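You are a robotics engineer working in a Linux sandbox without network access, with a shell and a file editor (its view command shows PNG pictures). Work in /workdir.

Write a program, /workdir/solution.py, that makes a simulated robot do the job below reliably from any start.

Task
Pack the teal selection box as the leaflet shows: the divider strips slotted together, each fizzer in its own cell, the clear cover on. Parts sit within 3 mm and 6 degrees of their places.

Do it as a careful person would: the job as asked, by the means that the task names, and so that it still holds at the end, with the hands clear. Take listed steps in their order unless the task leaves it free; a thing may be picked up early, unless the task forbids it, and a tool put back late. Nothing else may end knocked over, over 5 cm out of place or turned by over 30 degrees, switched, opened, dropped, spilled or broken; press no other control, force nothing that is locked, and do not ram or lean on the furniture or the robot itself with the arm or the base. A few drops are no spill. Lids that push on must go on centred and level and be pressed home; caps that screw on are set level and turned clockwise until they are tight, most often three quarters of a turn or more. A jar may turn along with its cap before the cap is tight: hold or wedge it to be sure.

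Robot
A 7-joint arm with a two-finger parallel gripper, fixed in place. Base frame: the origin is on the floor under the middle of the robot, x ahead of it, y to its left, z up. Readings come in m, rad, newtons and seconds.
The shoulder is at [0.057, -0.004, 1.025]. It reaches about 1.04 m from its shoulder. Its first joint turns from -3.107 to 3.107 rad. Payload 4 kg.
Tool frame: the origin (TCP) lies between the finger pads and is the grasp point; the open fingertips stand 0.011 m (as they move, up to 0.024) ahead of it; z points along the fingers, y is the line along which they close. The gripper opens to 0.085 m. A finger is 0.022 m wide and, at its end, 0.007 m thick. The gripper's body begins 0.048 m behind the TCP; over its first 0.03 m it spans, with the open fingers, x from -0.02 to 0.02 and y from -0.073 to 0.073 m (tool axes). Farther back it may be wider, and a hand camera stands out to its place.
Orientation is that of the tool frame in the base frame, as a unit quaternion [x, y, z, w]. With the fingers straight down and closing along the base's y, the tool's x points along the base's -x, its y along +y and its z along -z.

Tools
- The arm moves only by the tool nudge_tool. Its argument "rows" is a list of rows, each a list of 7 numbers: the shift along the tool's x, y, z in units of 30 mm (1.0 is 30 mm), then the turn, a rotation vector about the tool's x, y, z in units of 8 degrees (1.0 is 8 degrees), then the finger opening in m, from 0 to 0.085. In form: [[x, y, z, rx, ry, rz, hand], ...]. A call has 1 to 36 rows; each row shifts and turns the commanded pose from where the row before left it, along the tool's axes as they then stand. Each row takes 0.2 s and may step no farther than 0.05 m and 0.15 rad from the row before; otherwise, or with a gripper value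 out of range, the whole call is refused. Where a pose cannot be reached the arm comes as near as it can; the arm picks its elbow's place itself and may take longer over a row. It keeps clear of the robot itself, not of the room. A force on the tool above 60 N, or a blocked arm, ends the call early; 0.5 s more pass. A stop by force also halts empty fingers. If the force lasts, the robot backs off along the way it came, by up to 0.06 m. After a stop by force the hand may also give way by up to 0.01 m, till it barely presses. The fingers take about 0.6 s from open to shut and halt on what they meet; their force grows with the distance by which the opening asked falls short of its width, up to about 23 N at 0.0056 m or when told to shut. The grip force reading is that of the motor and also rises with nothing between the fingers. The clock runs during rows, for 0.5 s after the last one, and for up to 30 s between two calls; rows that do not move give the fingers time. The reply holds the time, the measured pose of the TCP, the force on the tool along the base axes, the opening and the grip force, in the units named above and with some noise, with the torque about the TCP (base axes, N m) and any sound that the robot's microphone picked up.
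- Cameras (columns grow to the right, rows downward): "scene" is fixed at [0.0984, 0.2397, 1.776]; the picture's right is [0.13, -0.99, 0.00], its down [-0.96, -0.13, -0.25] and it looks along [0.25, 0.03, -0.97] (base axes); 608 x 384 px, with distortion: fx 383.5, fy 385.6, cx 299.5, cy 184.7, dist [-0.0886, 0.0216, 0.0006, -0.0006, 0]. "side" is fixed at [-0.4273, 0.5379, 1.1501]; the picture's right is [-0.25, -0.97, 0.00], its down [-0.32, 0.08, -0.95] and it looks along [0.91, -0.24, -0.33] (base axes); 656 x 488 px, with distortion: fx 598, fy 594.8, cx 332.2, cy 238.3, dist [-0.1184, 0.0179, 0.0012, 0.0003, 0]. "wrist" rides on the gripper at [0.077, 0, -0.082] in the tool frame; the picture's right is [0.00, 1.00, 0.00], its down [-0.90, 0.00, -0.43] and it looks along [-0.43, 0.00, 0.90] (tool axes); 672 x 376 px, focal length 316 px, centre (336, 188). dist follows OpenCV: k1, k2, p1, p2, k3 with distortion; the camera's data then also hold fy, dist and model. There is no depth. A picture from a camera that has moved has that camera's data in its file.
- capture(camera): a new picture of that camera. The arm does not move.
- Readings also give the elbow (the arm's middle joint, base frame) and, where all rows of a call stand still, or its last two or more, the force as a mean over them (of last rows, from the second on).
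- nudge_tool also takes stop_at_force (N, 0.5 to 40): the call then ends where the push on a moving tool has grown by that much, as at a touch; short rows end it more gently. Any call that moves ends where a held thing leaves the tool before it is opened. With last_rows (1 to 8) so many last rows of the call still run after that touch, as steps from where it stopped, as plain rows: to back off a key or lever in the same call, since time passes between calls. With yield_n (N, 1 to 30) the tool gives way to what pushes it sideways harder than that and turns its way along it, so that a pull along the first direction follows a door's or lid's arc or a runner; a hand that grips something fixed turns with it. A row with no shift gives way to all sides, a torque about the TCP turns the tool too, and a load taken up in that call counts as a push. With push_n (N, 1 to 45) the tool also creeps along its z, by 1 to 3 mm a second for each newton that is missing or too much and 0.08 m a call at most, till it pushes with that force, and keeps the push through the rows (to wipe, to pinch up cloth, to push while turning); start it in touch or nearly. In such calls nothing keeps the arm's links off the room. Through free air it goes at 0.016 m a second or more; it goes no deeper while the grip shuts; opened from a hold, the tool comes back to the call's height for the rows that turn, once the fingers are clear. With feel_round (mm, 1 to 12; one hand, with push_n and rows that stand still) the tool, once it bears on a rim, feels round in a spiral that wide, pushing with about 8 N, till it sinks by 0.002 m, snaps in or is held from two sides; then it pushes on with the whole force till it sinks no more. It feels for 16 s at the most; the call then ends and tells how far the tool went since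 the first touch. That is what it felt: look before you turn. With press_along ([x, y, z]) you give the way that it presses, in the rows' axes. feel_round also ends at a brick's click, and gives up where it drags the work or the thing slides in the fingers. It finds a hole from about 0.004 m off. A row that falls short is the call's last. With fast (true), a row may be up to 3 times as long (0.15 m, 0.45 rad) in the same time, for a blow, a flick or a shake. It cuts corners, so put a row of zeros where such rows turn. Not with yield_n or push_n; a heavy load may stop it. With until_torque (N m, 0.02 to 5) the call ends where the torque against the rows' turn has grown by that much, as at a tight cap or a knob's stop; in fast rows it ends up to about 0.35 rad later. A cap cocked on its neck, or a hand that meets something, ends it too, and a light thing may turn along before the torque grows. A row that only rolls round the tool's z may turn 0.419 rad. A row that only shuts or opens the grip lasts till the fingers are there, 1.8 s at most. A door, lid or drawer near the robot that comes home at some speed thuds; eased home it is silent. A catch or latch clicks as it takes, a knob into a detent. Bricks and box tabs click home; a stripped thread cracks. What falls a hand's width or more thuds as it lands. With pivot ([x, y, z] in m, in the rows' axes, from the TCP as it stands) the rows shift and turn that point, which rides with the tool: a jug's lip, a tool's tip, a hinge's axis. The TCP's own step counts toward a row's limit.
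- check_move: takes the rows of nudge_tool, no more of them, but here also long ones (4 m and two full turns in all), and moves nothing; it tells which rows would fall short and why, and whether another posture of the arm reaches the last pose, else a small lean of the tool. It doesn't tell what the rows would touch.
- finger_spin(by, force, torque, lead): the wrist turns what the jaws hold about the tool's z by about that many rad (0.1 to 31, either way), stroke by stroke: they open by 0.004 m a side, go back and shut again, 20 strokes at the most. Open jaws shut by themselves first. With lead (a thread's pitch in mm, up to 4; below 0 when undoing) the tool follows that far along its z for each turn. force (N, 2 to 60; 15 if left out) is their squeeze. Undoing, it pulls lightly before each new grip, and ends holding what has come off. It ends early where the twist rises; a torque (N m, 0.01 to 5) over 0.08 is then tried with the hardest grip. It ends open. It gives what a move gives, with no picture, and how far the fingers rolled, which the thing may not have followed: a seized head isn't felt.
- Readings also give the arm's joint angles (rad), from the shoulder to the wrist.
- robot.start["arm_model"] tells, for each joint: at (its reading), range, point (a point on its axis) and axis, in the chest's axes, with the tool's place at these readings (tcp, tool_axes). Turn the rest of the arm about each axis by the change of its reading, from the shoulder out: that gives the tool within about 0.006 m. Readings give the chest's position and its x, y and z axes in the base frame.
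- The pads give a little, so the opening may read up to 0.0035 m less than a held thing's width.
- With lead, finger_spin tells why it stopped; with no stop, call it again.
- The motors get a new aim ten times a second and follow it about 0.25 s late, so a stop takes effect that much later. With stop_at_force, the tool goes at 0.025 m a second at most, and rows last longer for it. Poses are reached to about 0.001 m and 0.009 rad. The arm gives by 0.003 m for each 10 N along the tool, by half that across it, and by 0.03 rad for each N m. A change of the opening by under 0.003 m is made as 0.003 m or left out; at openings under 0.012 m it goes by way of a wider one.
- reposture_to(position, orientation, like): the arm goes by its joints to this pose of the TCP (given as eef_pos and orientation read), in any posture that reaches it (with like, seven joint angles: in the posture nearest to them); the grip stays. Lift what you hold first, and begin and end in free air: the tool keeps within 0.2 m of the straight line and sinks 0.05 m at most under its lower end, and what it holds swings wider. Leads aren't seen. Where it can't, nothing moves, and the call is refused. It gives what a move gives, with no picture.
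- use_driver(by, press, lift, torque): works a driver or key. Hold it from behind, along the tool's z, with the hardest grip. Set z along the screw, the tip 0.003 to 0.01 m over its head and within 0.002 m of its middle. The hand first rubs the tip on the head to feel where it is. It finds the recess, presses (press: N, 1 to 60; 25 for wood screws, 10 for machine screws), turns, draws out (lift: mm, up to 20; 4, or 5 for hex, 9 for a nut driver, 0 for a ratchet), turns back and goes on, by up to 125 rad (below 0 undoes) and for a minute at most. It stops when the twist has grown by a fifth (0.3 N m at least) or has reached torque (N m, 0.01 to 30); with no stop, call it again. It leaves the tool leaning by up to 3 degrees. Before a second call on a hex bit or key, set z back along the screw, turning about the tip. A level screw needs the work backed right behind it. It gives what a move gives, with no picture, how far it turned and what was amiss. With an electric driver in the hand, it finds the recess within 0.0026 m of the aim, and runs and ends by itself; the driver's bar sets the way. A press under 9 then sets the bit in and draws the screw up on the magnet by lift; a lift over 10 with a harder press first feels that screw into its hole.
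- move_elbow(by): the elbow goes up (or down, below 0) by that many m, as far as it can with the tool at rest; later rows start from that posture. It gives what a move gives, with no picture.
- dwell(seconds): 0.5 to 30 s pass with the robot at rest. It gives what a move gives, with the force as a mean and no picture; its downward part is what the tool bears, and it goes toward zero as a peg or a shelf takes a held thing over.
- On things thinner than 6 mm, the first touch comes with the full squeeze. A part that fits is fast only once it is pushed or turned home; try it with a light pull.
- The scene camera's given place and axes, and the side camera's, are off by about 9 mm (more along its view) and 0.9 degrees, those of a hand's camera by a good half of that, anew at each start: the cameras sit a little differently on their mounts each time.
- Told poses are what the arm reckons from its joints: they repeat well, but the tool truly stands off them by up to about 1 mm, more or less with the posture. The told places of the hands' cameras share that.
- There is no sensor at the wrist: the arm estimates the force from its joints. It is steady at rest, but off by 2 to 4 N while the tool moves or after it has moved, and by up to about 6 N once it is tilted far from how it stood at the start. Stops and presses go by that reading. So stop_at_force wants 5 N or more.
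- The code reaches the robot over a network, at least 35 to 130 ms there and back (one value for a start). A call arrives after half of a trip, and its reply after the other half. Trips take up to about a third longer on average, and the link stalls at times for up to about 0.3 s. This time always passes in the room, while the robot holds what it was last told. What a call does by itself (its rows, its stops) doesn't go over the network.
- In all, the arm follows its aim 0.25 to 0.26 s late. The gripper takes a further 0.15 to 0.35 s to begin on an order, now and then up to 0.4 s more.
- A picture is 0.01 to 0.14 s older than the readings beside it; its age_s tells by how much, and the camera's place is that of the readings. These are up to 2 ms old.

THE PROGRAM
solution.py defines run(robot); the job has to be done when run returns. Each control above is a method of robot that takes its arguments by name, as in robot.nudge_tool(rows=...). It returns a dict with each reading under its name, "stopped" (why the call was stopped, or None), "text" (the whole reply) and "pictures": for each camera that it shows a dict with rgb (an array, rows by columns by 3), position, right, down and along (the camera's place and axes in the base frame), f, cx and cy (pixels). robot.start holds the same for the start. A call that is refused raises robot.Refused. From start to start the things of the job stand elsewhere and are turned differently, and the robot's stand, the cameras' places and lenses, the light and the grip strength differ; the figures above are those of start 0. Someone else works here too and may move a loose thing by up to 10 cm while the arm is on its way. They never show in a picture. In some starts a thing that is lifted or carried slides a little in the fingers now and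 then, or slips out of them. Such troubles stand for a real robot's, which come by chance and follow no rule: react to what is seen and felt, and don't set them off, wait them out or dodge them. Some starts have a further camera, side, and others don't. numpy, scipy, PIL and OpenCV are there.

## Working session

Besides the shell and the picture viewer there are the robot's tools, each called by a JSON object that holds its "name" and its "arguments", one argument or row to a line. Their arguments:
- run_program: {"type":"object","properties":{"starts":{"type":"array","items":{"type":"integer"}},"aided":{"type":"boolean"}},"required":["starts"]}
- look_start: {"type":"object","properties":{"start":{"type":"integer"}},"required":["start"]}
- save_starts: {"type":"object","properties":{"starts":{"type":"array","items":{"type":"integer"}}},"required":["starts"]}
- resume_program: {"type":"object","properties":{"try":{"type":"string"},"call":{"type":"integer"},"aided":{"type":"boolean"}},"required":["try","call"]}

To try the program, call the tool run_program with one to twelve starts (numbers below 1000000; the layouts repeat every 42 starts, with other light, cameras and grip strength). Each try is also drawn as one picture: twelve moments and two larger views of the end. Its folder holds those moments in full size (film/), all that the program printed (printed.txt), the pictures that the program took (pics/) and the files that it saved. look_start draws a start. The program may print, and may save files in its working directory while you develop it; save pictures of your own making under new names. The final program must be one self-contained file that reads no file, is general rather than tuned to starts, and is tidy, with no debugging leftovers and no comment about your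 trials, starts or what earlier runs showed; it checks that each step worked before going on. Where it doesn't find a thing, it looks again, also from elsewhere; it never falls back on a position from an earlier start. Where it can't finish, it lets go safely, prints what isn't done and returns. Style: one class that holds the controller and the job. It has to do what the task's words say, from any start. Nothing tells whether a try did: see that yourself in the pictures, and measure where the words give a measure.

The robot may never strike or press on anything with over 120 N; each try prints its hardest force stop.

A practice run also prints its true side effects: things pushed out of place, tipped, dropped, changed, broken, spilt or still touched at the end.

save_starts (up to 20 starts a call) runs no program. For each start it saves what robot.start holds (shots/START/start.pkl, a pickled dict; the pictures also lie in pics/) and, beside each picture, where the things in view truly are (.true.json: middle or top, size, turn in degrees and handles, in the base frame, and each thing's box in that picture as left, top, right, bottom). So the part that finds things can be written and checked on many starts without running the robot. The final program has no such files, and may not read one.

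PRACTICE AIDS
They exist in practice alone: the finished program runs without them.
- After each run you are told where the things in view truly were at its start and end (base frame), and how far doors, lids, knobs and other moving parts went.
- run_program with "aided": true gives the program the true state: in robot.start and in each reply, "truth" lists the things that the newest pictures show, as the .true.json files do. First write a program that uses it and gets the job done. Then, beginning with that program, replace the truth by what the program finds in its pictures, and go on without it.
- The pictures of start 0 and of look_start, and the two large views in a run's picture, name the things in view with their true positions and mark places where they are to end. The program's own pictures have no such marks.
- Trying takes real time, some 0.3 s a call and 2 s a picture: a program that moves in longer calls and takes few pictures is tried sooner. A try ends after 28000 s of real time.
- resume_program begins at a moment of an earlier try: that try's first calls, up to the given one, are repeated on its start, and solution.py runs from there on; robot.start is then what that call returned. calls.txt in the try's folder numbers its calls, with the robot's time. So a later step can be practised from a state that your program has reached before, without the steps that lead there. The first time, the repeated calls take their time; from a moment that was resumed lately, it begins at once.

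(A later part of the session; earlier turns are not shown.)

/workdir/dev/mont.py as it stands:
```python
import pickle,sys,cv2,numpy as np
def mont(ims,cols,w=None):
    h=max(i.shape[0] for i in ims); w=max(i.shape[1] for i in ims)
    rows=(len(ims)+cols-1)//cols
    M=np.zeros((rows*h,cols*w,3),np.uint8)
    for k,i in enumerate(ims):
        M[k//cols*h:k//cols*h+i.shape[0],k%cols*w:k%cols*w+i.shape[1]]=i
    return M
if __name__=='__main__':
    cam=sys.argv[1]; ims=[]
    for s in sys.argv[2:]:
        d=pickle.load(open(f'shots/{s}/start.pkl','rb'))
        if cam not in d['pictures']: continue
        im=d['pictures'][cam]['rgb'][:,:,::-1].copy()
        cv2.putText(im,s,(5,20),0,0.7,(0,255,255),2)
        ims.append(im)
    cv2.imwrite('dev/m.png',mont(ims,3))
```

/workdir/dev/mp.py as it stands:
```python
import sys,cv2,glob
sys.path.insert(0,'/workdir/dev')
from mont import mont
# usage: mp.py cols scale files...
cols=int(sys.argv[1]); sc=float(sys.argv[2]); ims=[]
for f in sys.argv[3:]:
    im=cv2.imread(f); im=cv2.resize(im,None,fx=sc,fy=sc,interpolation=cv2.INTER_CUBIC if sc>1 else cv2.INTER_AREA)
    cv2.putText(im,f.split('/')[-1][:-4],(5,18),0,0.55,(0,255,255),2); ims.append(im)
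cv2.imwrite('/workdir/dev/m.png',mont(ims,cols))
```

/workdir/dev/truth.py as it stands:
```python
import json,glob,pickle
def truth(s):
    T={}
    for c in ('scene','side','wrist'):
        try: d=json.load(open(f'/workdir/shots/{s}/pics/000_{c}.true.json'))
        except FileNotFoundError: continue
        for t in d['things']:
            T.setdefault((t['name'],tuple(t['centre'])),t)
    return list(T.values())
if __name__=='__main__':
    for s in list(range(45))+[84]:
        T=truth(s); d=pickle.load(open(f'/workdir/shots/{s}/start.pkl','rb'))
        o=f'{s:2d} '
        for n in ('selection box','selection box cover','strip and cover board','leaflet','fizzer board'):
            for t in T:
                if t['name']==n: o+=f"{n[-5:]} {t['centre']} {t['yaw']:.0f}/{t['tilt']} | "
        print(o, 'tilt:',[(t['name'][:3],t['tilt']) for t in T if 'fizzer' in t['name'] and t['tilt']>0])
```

View /workdir/dev/m.png

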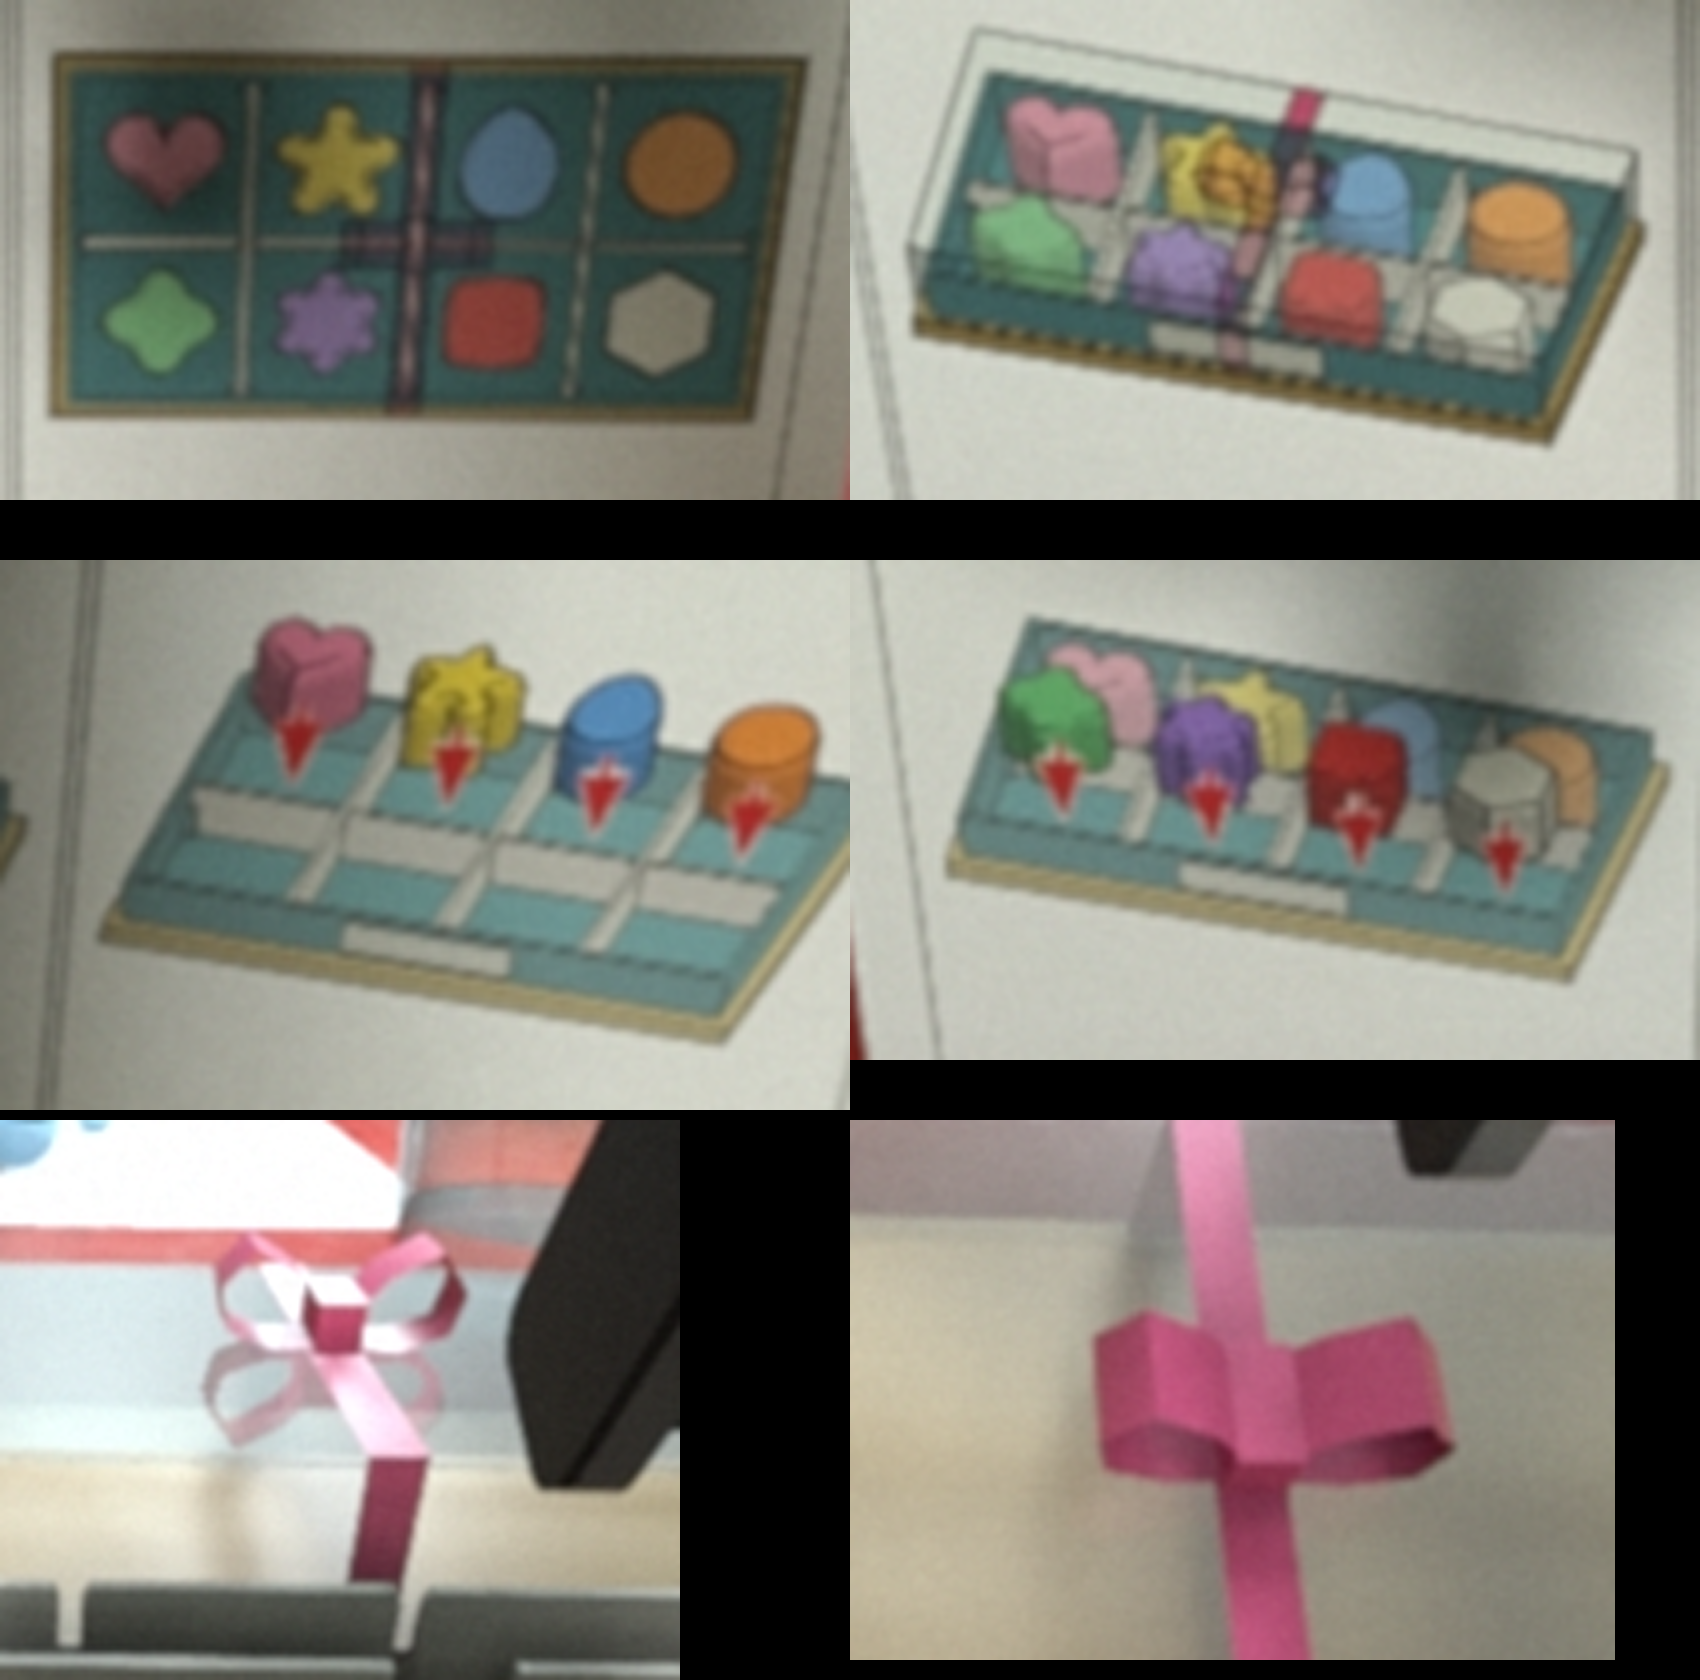

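View /workdir/runs/006_start0/film.png

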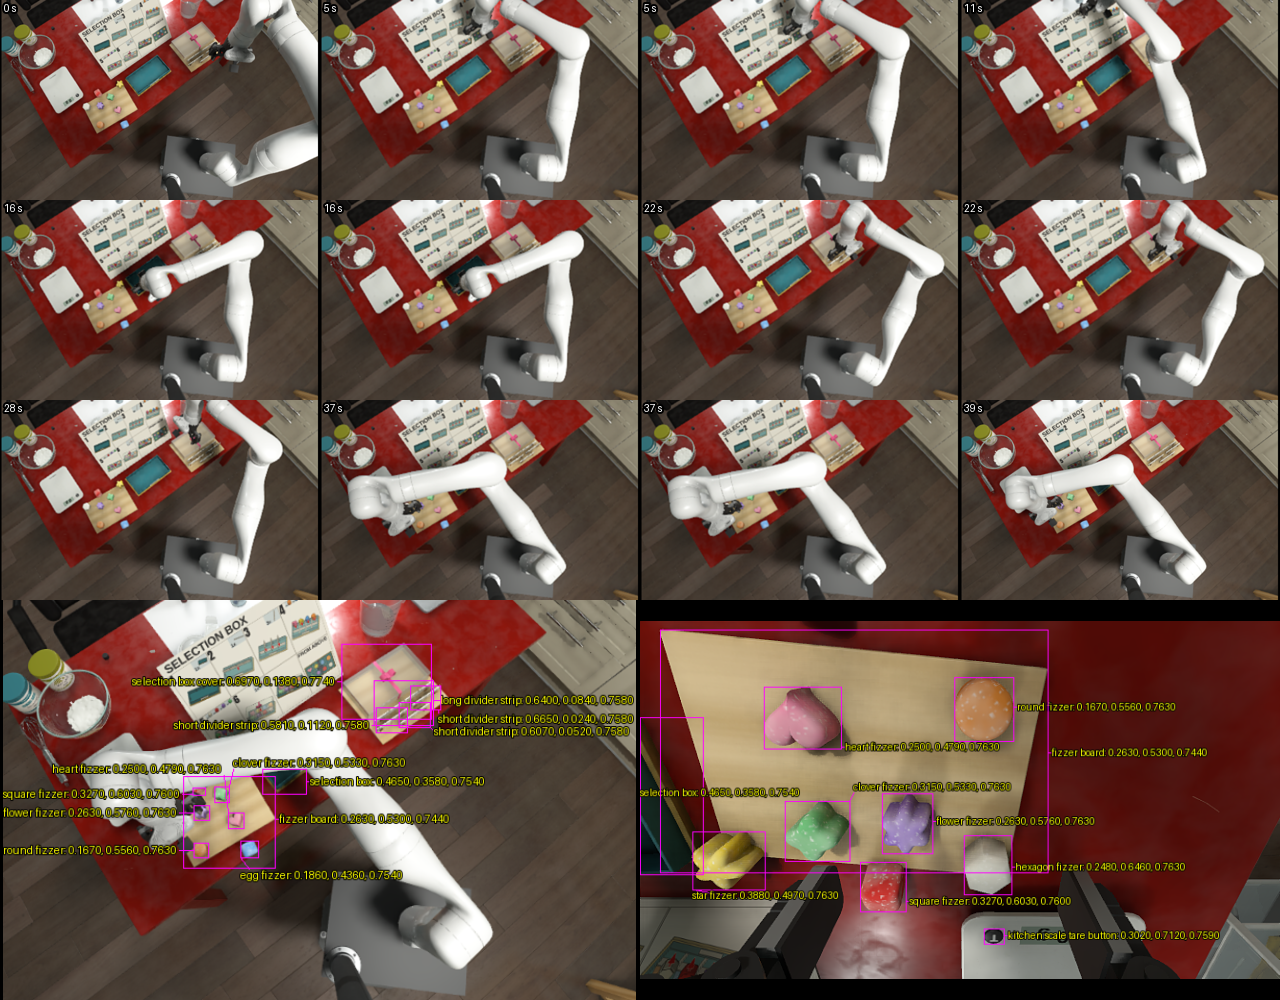

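```bash
cd /workdir; python3 - <<'E'
import sys,pickle,cv2,numpy as np; sys.path.insert(0,'dev')
from truth import truth
from mont import mont
np.set_printoptions(precision=4,suppress=True,linewidth=200)
ims=[]
for s in range(42):
    d=pickle.load(open(f'shots/{s}/start.pkl','rb'))
    w=d['pictures']['wrist']; m=d['arm_model']
    R=np.array(m['tool_axes']).T; p=np.array(m['tcp'])+d['chest position']
    if s<8: print(s,w['f'],w['cx'],w['cy'],w['rgb'].shape,'dist' in w,R.T@(w['position']-d['eef_pos']),R.T@w['along'],R.T@w['right'],d['eef_pos'],list(d['pictures']))
    assert 'dist' not in w
    T=truth(s); b=[t for t in T if t['name']=='strip and cover board' or t['name']=='long divider strip'][0]
    c=d['pictures']['scene']; 
    # plane picture of the leaflet region
    u=np.array([.7071,-.7071,0]); v=np.array([.7071,.7071,0]); z=np.array([0,0,1.])
    ls=[t for t in T if t['name']=='long divider strip'][0]
    L=np.array(ls['centre'])-0.283*u+0.269*v; L[2]=0.873
    a,bb=np.meshgrid(np.linspace(0.05,0.25,260),np.linspace(-0.02,-0.17,190))
    P=L+a[...,None]*u+bb[...,None]*(0.589*v+0.808*z)
    Rm=np.array([c['right'],c['down'],c['along']]); Q=(P.reshape(-1,3)-c['position'])@Rm.T
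    K=np.array([[c['f'],0,c['cx']],[0,c['fy'],c['cy']],[0,0,1]])
    px=cv2.projectPoints(Q,np.zeros(3),np.zeros(3),K,c['dist'])[0].reshape(190,260,2).astype(np.float32)
    im=cv2.remap(c['rgb'][:,:,::-1].copy(),px[...,0],px[...,1],cv2.INTER_CUBIC)
    cv2.putText(im,str(s),(5,18),0,0.55,(0,255,255),2); ims.append(im)
cv2.imwrite('dev/m.png',mont(ims,7))
E
```

```text
0 315.6 336.0 188.0 (376, 672, 3) False [ 0.0774  0.0006 -0.0816] [-0.4299  0.0015  0.9029] [ 0.0007  1.     -0.0013] [0.4582, 0.0382, 1.053] ['scene', 'wrist', 'side']
1 315.6 336.0 188.0 (376, 672, 3) False [ 0.076   0.0002 -0.0817] [-0.4306 -0.0001  0.9025] [-0.0005  1.     -0.0003] [0.3548, 0.3601, 0.9808] ['scene', 'wrist', 'side']
2 315.6 336.0 188.0 (376, 672, 3) False [ 0.0776 -0.0008 -0.0815] [-0.4292  0.      0.9032] [0.0006 1.     0.0003] [0.1679, 0.4511, 1.0242] ['scene', 'wrist', 'side']
3 315.6 336.0 188.0 (376, 672, 3) False [ 0.078   0.     -0.0818] [-0.4293  0.0013  0.9032] [ 0.0002  1.     -0.0013] [0.3114, 0.3385, 1.0143] ['scene', 'wrist', 'side']
4 315.6 336.0 188.0 (376, 672, 3) False [ 0.0769 -0.0011 -0.0817] [-0.4297  0.0009  0.9029] [ 0.001   1.     -0.0005] [0.4465, 0.1104, 1.0462] ['scene', 'wrist', 'side']
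5 315.6 336.0 188.0 (376, 672, 3) False [ 0.0774  0.001  -0.0817] [-0.4304 -0.0005  0.9026] [0.0006 1.     0.0009] [0.4341, 0.1551, 1.0054] ['scene', 'wrist', 'side']
6 315.6 336.0 188.0 (376, 672, 3) False [ 0.077   0.0009 -0.0818] [-0.43    0.0008  0.9029] [ 0.0011  1.     -0.0003] [0.0042, 0.4597, 0.9896] ['scene', 'wrist', 'side']
7 315.6 336.0 188.0 (376, 672, 3) False [ 0.0775  0.0003 -0.0817] [-0.4308  0.0021  0.9026] [ 0.0011  1.     -0.0019] [0.5228, 0.1484, 1.081] ['scene', 'wrist', 'side']
```

View /workdir/dev/m.png

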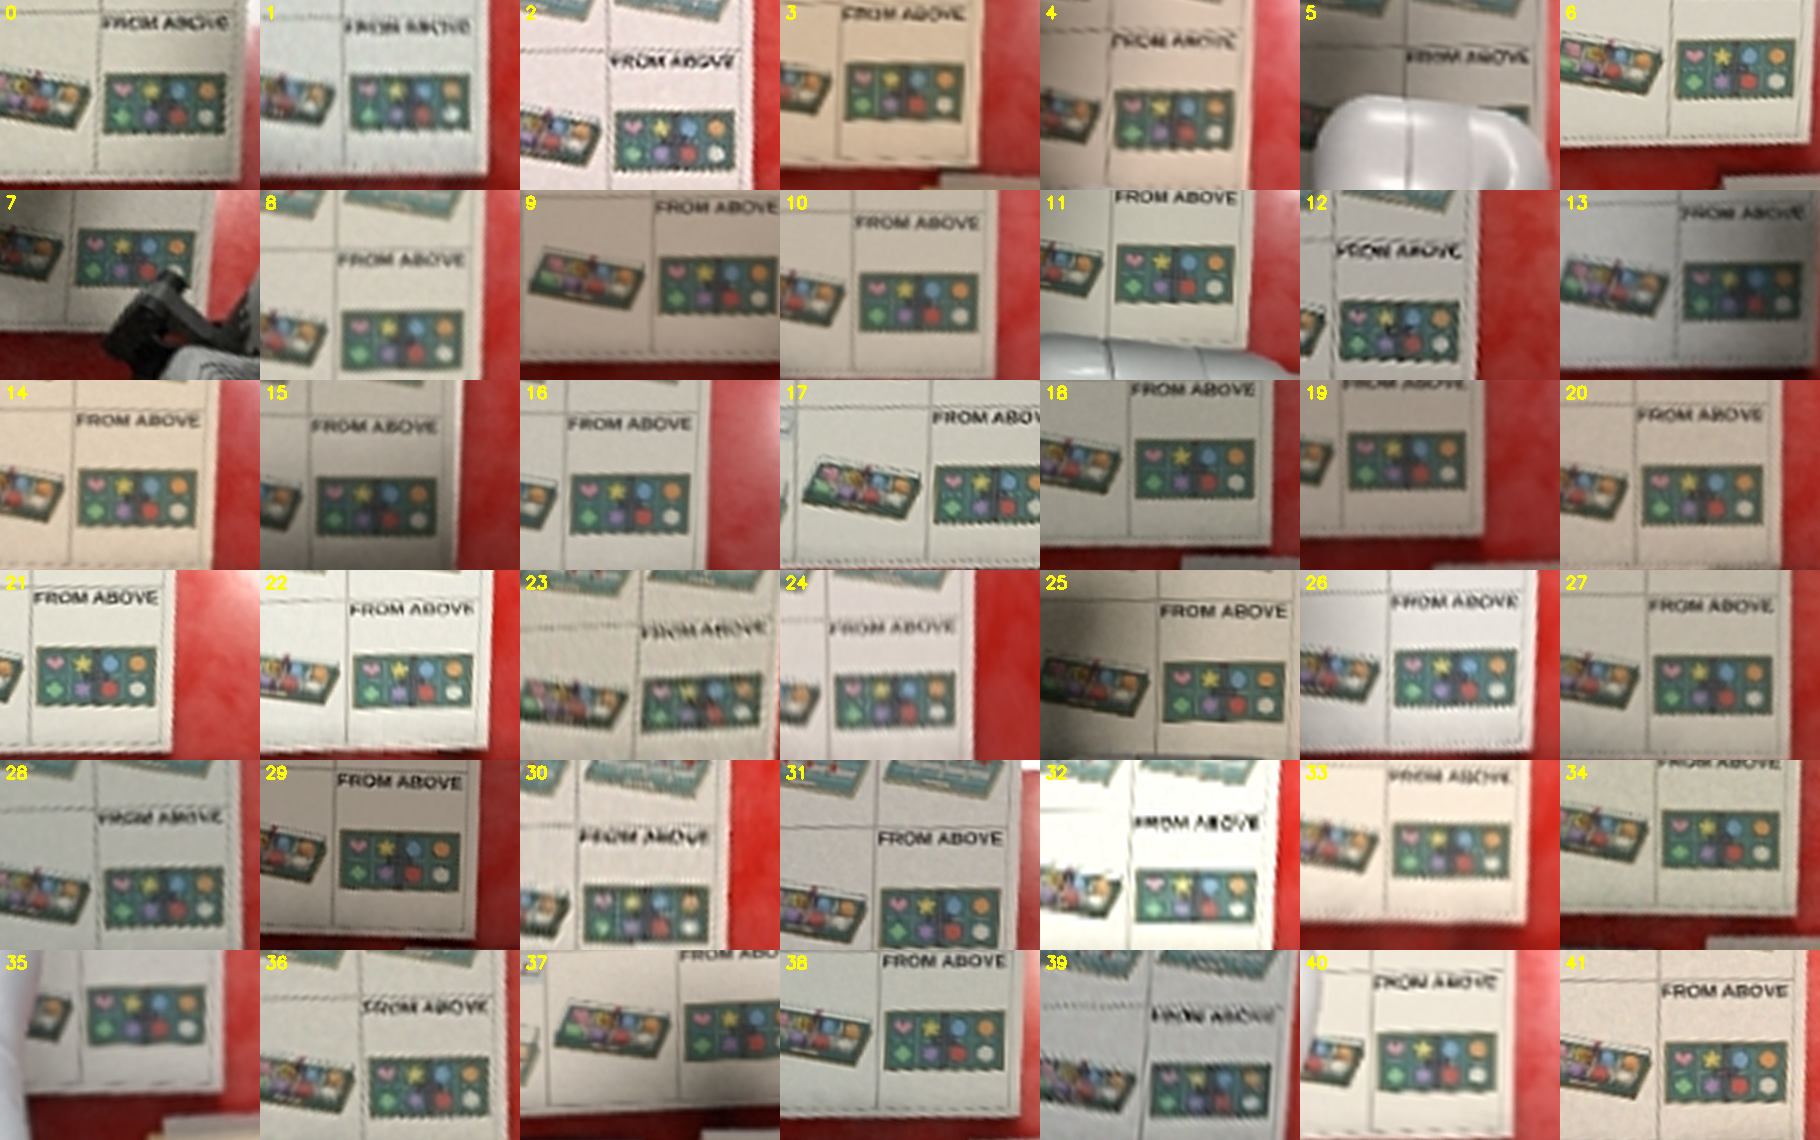

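```bash
cd /workdir; cat > dev/base.py <<'E'
import time, pickle
import numpy as np
import cv2
from scipy.spatial.transform import Rotation as Rot

def down(yaw, lean=0.0):
    R = Rot.from_euler('z', yaw).as_matrix() @ np.diag([-1., 1., -1.])
    return R @ Rot.from_euler('y', lean).as_matrix()

class Arm:
    def __init__(s, robot):
        s.robot = robot
        s.r = robot.start
        s.hand = 0.085
        s.log = []
    @property
    def p(s): return np.array(s.r['eef_pos'], float)
    @property
    def R(s): return Rot.from_quat(s.r['orientation']).as_matrix()
    def rows(s, p0, R0, p, R, hand, step=0.045, turn=0.14):
        rv = Rot.from_matrix(R0.T @ R).as_rotvec()
        n = max(1, int(np.ceil(max(np.linalg.norm(p - p0) / step, np.linalg.norm(rv) / turn))))
        out = []
        Rk = R0
        for k in range(n):
            out.append([*(Rk.T @ (p - p0) / n / 0.03), *(rv / n / np.radians(8)), hand])
            Rk = Rk @ Rot.from_rotvec(rv / n).as_matrix()
        return [[float(x) for x in r] for r in out]
    def go(s, p, R=None, hand=None, step=0.045, rest=0, **kw):
        p = np.array(p, float); R = s.R if R is None else R
        if hand is not None: s.hand = hand
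        rows = s.rows(s.p, s.R, p, R, s.hand, step) + [[0]*6+[s.hand]]*rest
        s.tp, s.tR = p, R
        for i in range(0, len(rows), 36):
            s.r = s.robot.nudge_tool(rows=rows[i:i+36], **kw)
            if s.r['stopped']:
                print('stopped', s.r['stopped']); break
        return s.r
    def err(s):
        return np.round((s.p-s.tp)*1000,1), np.round(Rot.from_matrix(s.R@s.tR.T).as_rotvec(degrees=True),2)
    def look(s, target, dist, yaw, lean=0.0, hand=None):
        R = down(yaw, lean)
        along = R @ np.array([-0.43, 0, 0.903])
        cam = np.array(target) - along * dist
        s.go(cam - R @ np.array([0.077, 0, -0.082]), R, rest=1, hand=hand)
    def cap(s, tag=''):
        r = s.robot.capture(camera='wrist'); w = r['pictures']['wrist']
        s.log.append(dict(tag=tag, pic=dict(w), read={k: v for k, v in s.r.items() if k != 'pictures'}, truth=r.get('truth')))
        pickle.dump(s.log, open('log.pkl', 'wb'))
        return w
E
cat dev/base.py > solution.py; cat >> solution.py <<'E'

def run(robot):
    a = Arm(robot)
    D=np.radians
    u = np.array([.7071,-.7071,0]); v = np.array([.7071,.7071,0]); z=np.array([0,0,1.])
    a.go([0.42,0.3,1.15], down(D(-45)))
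    print(a.err(), a.r['joint angles'])
    for k in range(3):
        a.r=robot.nudge_tool(rows=[[0]*6+[0.085]]); print(a.err())
    for k in range(2):
        a.go(a.tp,a.tR); print(a.err())
    def cap(tag):
        w=a.cap(tag); print(tag,*a.err(), a.r['joint angles'], np.round(a.R.T@(w['position']-a.p),4), np.round(a.R.T@w['along'],3))
    B=np.array([0.465,0.358,0.754])
    a.look(B, 0.5, D(-135), 0.3); cap('survey')
    for h,d,l in ((-135,0.3,0),(-135,0.17,0),(-135,0.17,0.4),(-90,0.2,0),(-45,0.22,0),(-45,0.2,0.4),(0,0.2,0),(30,0.2,-0.2),(-60,0.3,0),(-135,0.25,0),(-180,0.2,0),(-225,0.22,0),(-225,0.2,0.4)):
        a.look(B,d,D(h),l); cap('box')
    a.look(B-0.07*u,0.135,D(-225),0.2); cap('rib')
    a.look(B+0.02*v,0.135,D(-135),0.2); cap('rib')
    a.look(B, 0.35, D(-135))
    S=np.array([0.625,0.07,0.758])
    for h,d,l in ((-135,0.3,0),(-135,0.2,0.4),(-90,0.2,0.),(-45,0.2,0),(-45,0.2,0.4),(0,0.19,0),(10,0.18,-0.4)):
        a.look(S,d,D(h),l); cap('strips')
    C=np.array([0.697,0.138,0.785])
    for h,d,l in ((10,0.17,-0.5),(-45,0.15,0),(-45,0.2,-0.4),(-90,0.17,0),(-135,0.17,0.)):
        a.look(C,d,D(h),l); cap('cover')
    a.look(C, 0.35, D(-135)); a.look(B, 0.35, D(-135))
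    F=np.array([0.263,0.56,0.76])
    for h,d,l in ((-135,0.3,0.2),(-135,0.2,0),(-90,0.2,0),(-45,0.2,0),(-45,0.2,-0.4),(0,0.2,-0.4),(45,0.2,-0.4),(45,0.2,0.3)):
        a.look(F,d,D(h),l); cap('fizz')
    for w in (0.06,0.045,0.03,0.012,0.0):
        a.go(a.tp,a.tR,hand=w,rest=3); cap('hand'); print(a.r['grip_width'],a.r['finger_force'])
E
```

```text
(no output)
```

{"name": "run_program", "arguments": {
  "starts": [0],
  "aided": true
}}

```text
start 0: the program ran to its end; ended at 93 s after 91 calls; force stops 0; side effects: none; picture: runs/007_start0/film.png
truly, at the start (base frame, m): selection box middle [0.465, 0.358, 0.754], turned -44.0 degrees; long divider strip middle [0.64, 0.084, 0.758], turned -46.0 degrees; selection box cover middle [0.697, 0.138, 0.774], turned -46.0 degrees; short divider strip middle [0.581, 0.112, 0.758], turned -46.0 degrees; short divider strip middle [0.665, 0.024, 0.758], turned -46.0 degrees; short divider strip middle [0.607, 0.052, 0.758], turned -46.0 degrees; heart fizzer middle [0.25, 0.479, 0.763], turned -51.0 degrees; star fizzer middle [0.388, 0.497, 0.763], turned 32.0 degrees; egg fizzer middle [0.186, 0.436, 0.754], turned 125.0 degrees; round fizzer middle [0.167, 0.556, 0.763], turned -99.0 degrees; clover fizzer middle [0.315, 0.533, 0.763], turned -51.0 degrees; flower fizzer middle [0.263, 0.576, 0.763], turned 74.0 degrees; square fizzer middle [0.327, 0.603, 0.76], turned -49.0 degrees; hexagon fizzer middle [0.248, 0.646, 0.763], turned 147.0 degrees; strip and cover board middle [0.669, 0.111, 0.748], turned -46.0 degrees
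truly, at the end (base frame, m): selection box middle [0.465, 0.358, 0.754], turned -44.0 degrees; long divider strip middle [0.64, 0.084, 0.758], turned -46.0 degrees; selection box cover middle [0.697, 0.138, 0.774], turned -46.0 degrees; short divider strip middle [0.581, 0.112, 0.758], turned -46.0 degrees; short divider strip middle [0.665, 0.024, 0.758], turned -46.0 degrees; short divider strip middle [0.607, 0.052, 0.758], turned -46.0 degrees; heart fizzer middle [0.25, 0.479, 0.763], turned -51.0 degrees; star fizzer middle [0.388, 0.497, 0.763], turned 32.0 degrees; egg fizzer middle [0.186, 0.436, 0.754], turned 125.0 degrees; round fizzer middle [0.167, 0.556, 0.763], turned -99.0 degrees; clover fizzer middle [0.315, 0.533, 0.763], turned -51.0 degrees; flower fizzer middle [0.263, 0.576, 0.763], turned 74.0 degrees; square fizzer middle [0.327, 0.603, 0.76], turned -49.0 degrees; hexagon fizzer middle [0.248, 0.646, 0.763], turned 147.0 degrees; fizzer board middle [0.263, 0.53, 0.744], turned -51.0 degrees; kitchen scale tare button middle [0.302, 0.712, 0.759], slid to -0.0 (shut 0.0, open 0.002)
truly, parts that move: kitchen scale tare button slides from 0 (shut) to 2 (open) mm: -0 at the start, -0 to -0 on the way, -0 at the end
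55, 1.99] [ 0.077   0.0005 -0.0818] [-0.429  0.     0.903]
cover [ 0.1 -0.1  0.7] [-0.04 -0.11 -0.03] [-0.141, 1.325, -1.381, 0.831, 1.264, 1.599, 1.684] [ 0.0773  0.0006 -0.0815] [-0.429  0.     0.903]
cover [-0.4  0.4 -0. ] [ 0.11  0.13 -0.23] [-0.037, 1.161, -1.251, 1.248, 1.45, 1.557, 1.216] [ 0.0776  0.0003 -0.082 ] [-0.429  0.002  0.903]
cover [ 0.2 -0.3  0.2] [-0.    0.16  0.16] [-0.14, 1.269, -1.318, 0.853, 1.18, 1.587, 0.895] [ 0.0771 -0.0006 -0.0816] [-0.429  0.002  0.903]
cover [ 0.8 -0.3 -0.2] [-0.04 -0.51 -0.33] [-0.141, 1.232, -1.234, 0.887, 1.107, 1.532, 0.099] [ 0.077  -0.0009 -0.0818] [-0.429  0.     0.903]
fizz [ 0.8  0.7 -0.4] [ 0.07 -0.18 -0.23] [0.752, 0.949, -1.211, 1.22, 1.045, 1.403, -1.068] [ 0.0772 -0.0008 -0.0816] [-0.43  -0.001  0.903]
fizz [ 0.4 -0.6  0.5] [ 0.15 -0.06  0.18] [0.782, 1.138, -1.168, 1.122, 1.004, 1.431, -0.984] [ 0.0772 -0.0008 -0.0813] [-0.431  0.     0.902]
fizz [-0.1 -0.1 -1.1] [-0.16  0.16 -0.16] [0.782, 1.185, -1.26, 1.112, 1.084, 1.487, -0.244] [ 0.0779 -0.0001 -0.0816] [-0.429 -0.002  0.903]
fizz [0.2 0.8 0.8] [0.04 0.11 0.08] [0.768, 1.232, -1.375, 1.133, 1.18, 1.546, 0.494] [ 0.0776  0.0002 -0.0814] [-0.429 -0.     0.903]
fizz [-0.5 -0.1  0.2] [-0.   -0.07 -0.11] [1.194, 1.3, -1.126, 0.675, 1.278, 1.857, 0.586] [ 0.0774 -0.0001 -0.082 ] [-0.43   0.002  0.903]
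fizz [-0.2 -0.3 -0.3] [0.07 0.07 0.25] [0.977, 1.175, -1.241, 1.358, 1.421, 1.602, 0.901] [ 0.0773  0.0009 -0.0818] [-0.43   0.001  0.903]
fizz [ 0.4  0.1 -0.3] [-0.02 -0.32  0.07] [0.675, 1.143, -1.384, 1.78, 1.592, 1.344, 1.466] [ 0.0766  0.0009 -0.0818] [-0.43   0.     0.903]
fizz [ 0.2 -0.3 -0.5] [-0.29  0.35 -0.28] [0.956, 1.368, -1.389, 0.487, 1.119, 1.904, 2.442] [ 0.0771  0.0006 -0.0816] [-0.432  0.002  0.902]
hand [0.5 0.6 0.2] [ 0.4  -0.2   0.28] [0.948, 1.363, -1.391, 0.515, 1.121, 1.89, 2.436] [ 0.0769  0.0008 -0.0818] [-0.43   0.002  0.903]
0.06 0.1
hand [0.1 0.1 0.4] [-0.07 -0.17 -0.25] [0.955, 1.365, -1.388, 0.501, 1.121, 1.897, 2.433] [ 0.077   0.0008 -0.0815] [-0.431  0.001  0.902]
0.0453 0.1
hand [-0.2 -0.  -0.7] [-0.19  0.29  0.18] [0.958, 1.367, -1.388, 0.492, 1.117, 1.902, 2.447] [ 0.077   0.0008 -0.0816] [-0.432  0.002  0.902]
0.03 0.1
hand [0.6 0.2 0.2] [-0.07 -0.19 -0.29] [0.955, 1.363, -1.386, 0.501, 1.119, 1.897, 2.433] [ 0.077   0.0006 -0.0817] [-0.431  0.001  0.902]
0.012 0.1
hand [-0.2 -0.3  0.4] [0.25 0.11 0.16] [0.949, 1.363, -1.388, 0.51, 1.115, 1.894, 2.436] [ 0.0767  0.0007 -0.0817] [-0.43   0.     0.903]
0.0 18.0
```

```bash
cd /workdir; head -22 runs/007_start0/printed.txt; ls runs/007_start0; python3 dev/mp.py 4 0.68 $(ls runs/007_start0/pics/*wrist.png | tail -n +2 | head -28)
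```

```text
(array([ 0.5,  0.3, -0.5]), array([-0.12,  0.3 , -0.28])) [0.267, 0.496, -0.833, 1.018, 0.365, 1.766, 1.388]
(array([ 0.3, -0.3,  0.4]), array([ 0.09,  0.21, -0.13]))
(array([ 0.3, -0.3,  0.5]), array([ 0.04,  0.11, -0.13]))
(array([ 0.3, -0.3,  0.4]), array([ 0.09,  0.21, -0.13]))
(array([ 0.2, -0.2,  0.3]), array([ 0.08, -0.41, -0.13]))
(array([ 0. ,  0.1, -0.6]), array([ 0.09,  0.21, -0.13]))
survey [-0.5  1.2  0.4] [-0.16  0.18  0.41] [0.442, 0.433, -0.485, 1.068, 0.22, 1.389, -0.073] [ 0.0769 -0.0007 -0.0816] [-0.431 -0.     0.903]
box [ 0.5 -1.1 -1.3] [-0.06 -0.15  0.03] [0.534, 0.794, -0.428, 1.065, 0.312, 1.339, -0.131] [ 0.077  -0.0006 -0.0819] [-0.429 -0.     0.903]
box [-0.3  0.4  1. ] [-0.02 -0.26  0.03] [0.501, 0.799, -0.391, 1.471, 0.351, 0.935, -0.208] [ 0.0769 -0.0008 -0.0817] [-0.429 -0.001  0.903]
box [ 0.5 -0.1  0.4] [ 0.2   0.16 -0.09] [0.482, 0.611, -0.295, 2.025, 0.805, 0.178, -0.679] [ 0.0773 -0.0007 -0.0813] [-0.43  -0.001  0.903]
box [-1.  -0.3 -0.6] [-0.24  0.41  0.16] [0.316, 0.906, -0.822, 1.388, 0.681, 1.148, 0.347] [ 0.0775 -0.0004 -0.0815] [-0.428 -0.     0.904]
box [ 1.  -0.   0.3] [ 0.34 -0.39 -0.03] [0.257, 0.937, -1.009, 1.403, 0.812, 1.234, 1.016] [ 0.0778  0.0002 -0.0816] [-0.43  -0.     0.903]
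box [-0.2  0.7 -0.2] [-0.17  0.01 -0.2 ] [-0.04, 1.145, -1.166, 1.312, 0.639, 1.22, 1.354] [ 0.0777 -0.0001 -0.081 ] [-0.429 -0.     0.903]
box [ 0.4 -0.4 -0.3] [0.   0.23 0.  ] [0.185, 1.038, -1.155, 1.438, 0.96, 1.29, 1.724] [ 0.0777  0.0007 -0.0816] [-0.431  0.002  0.902]
box [-0.8 -0.1  0.4] [-0.01  0.05  0.17] [0.084, 0.981, -1.236, 1.754, 1.204, 1.108, 1.963] [ 0.077   0.0005 -0.0816] [-0.431  0.001  0.902]
box [0.1 0.7 0.4] [-0.21 -0.14 -0.1 ] [0.363, 0.866, -1.0, 1.227, 0.712, 1.405, 0.794] [ 0.078  -0.0002 -0.0815] [-0.431  0.001  0.903]
box [-0.2 -0.4 -1.7] [ 0.21  0.09 -0.23] [0.384, 0.852, -0.707, 1.237, 0.539, 1.237, -0.305] [ 0.0768 -0.0011 -0.082 ] [-0.43   0.     0.903]
box [-0.2  0.3  0.9] [-0.11 -0.    0.23] [0.436, 0.808, -0.508, 1.393, 0.419, 1.049, -1.019] [ 0.0765 -0.0007 -0.0815] [-0.43  -0.002  0.903]
box [0.7 0.2 1. ] [ 0.32 -0.13  0.23] [0.517, 0.731, -0.302, 1.407, 0.23, 1.033, -1.646] [ 0.0761  0.0001 -0.0816] [-0.431  0.     0.902]
box [-0.1 -0.5 -0.9] [-0.03  0.04 -0.39] [0.944, 0.799, -0.094, 1.412, 0.518, 1.093, -2.084] [ 0.0764 -0.0002 -0.082 ] [-0.431 -0.001  0.902]
rib [-0.6  0.2 -0.3] [-0.41  0.21  0.18] [0.915, 0.873, -0.176, 1.424, 0.41, 0.951, -2.072] [ 0.0761  0.0001 -0.082 ] [-0.431 -0.002  0.902]
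rib [ 0.8 -0.6 -0.1] [ 0.23 -0.   -0.05] [0.318, 0.834, -0.628, 1.738, 0.817, 0.618, -0.607] [ 0.0769 -0.0012 -0.0819] [-0.429 -0.001  0.903]
calls.txt
film
film.png
log.pkl
pics
printed.txt
solution.py
```

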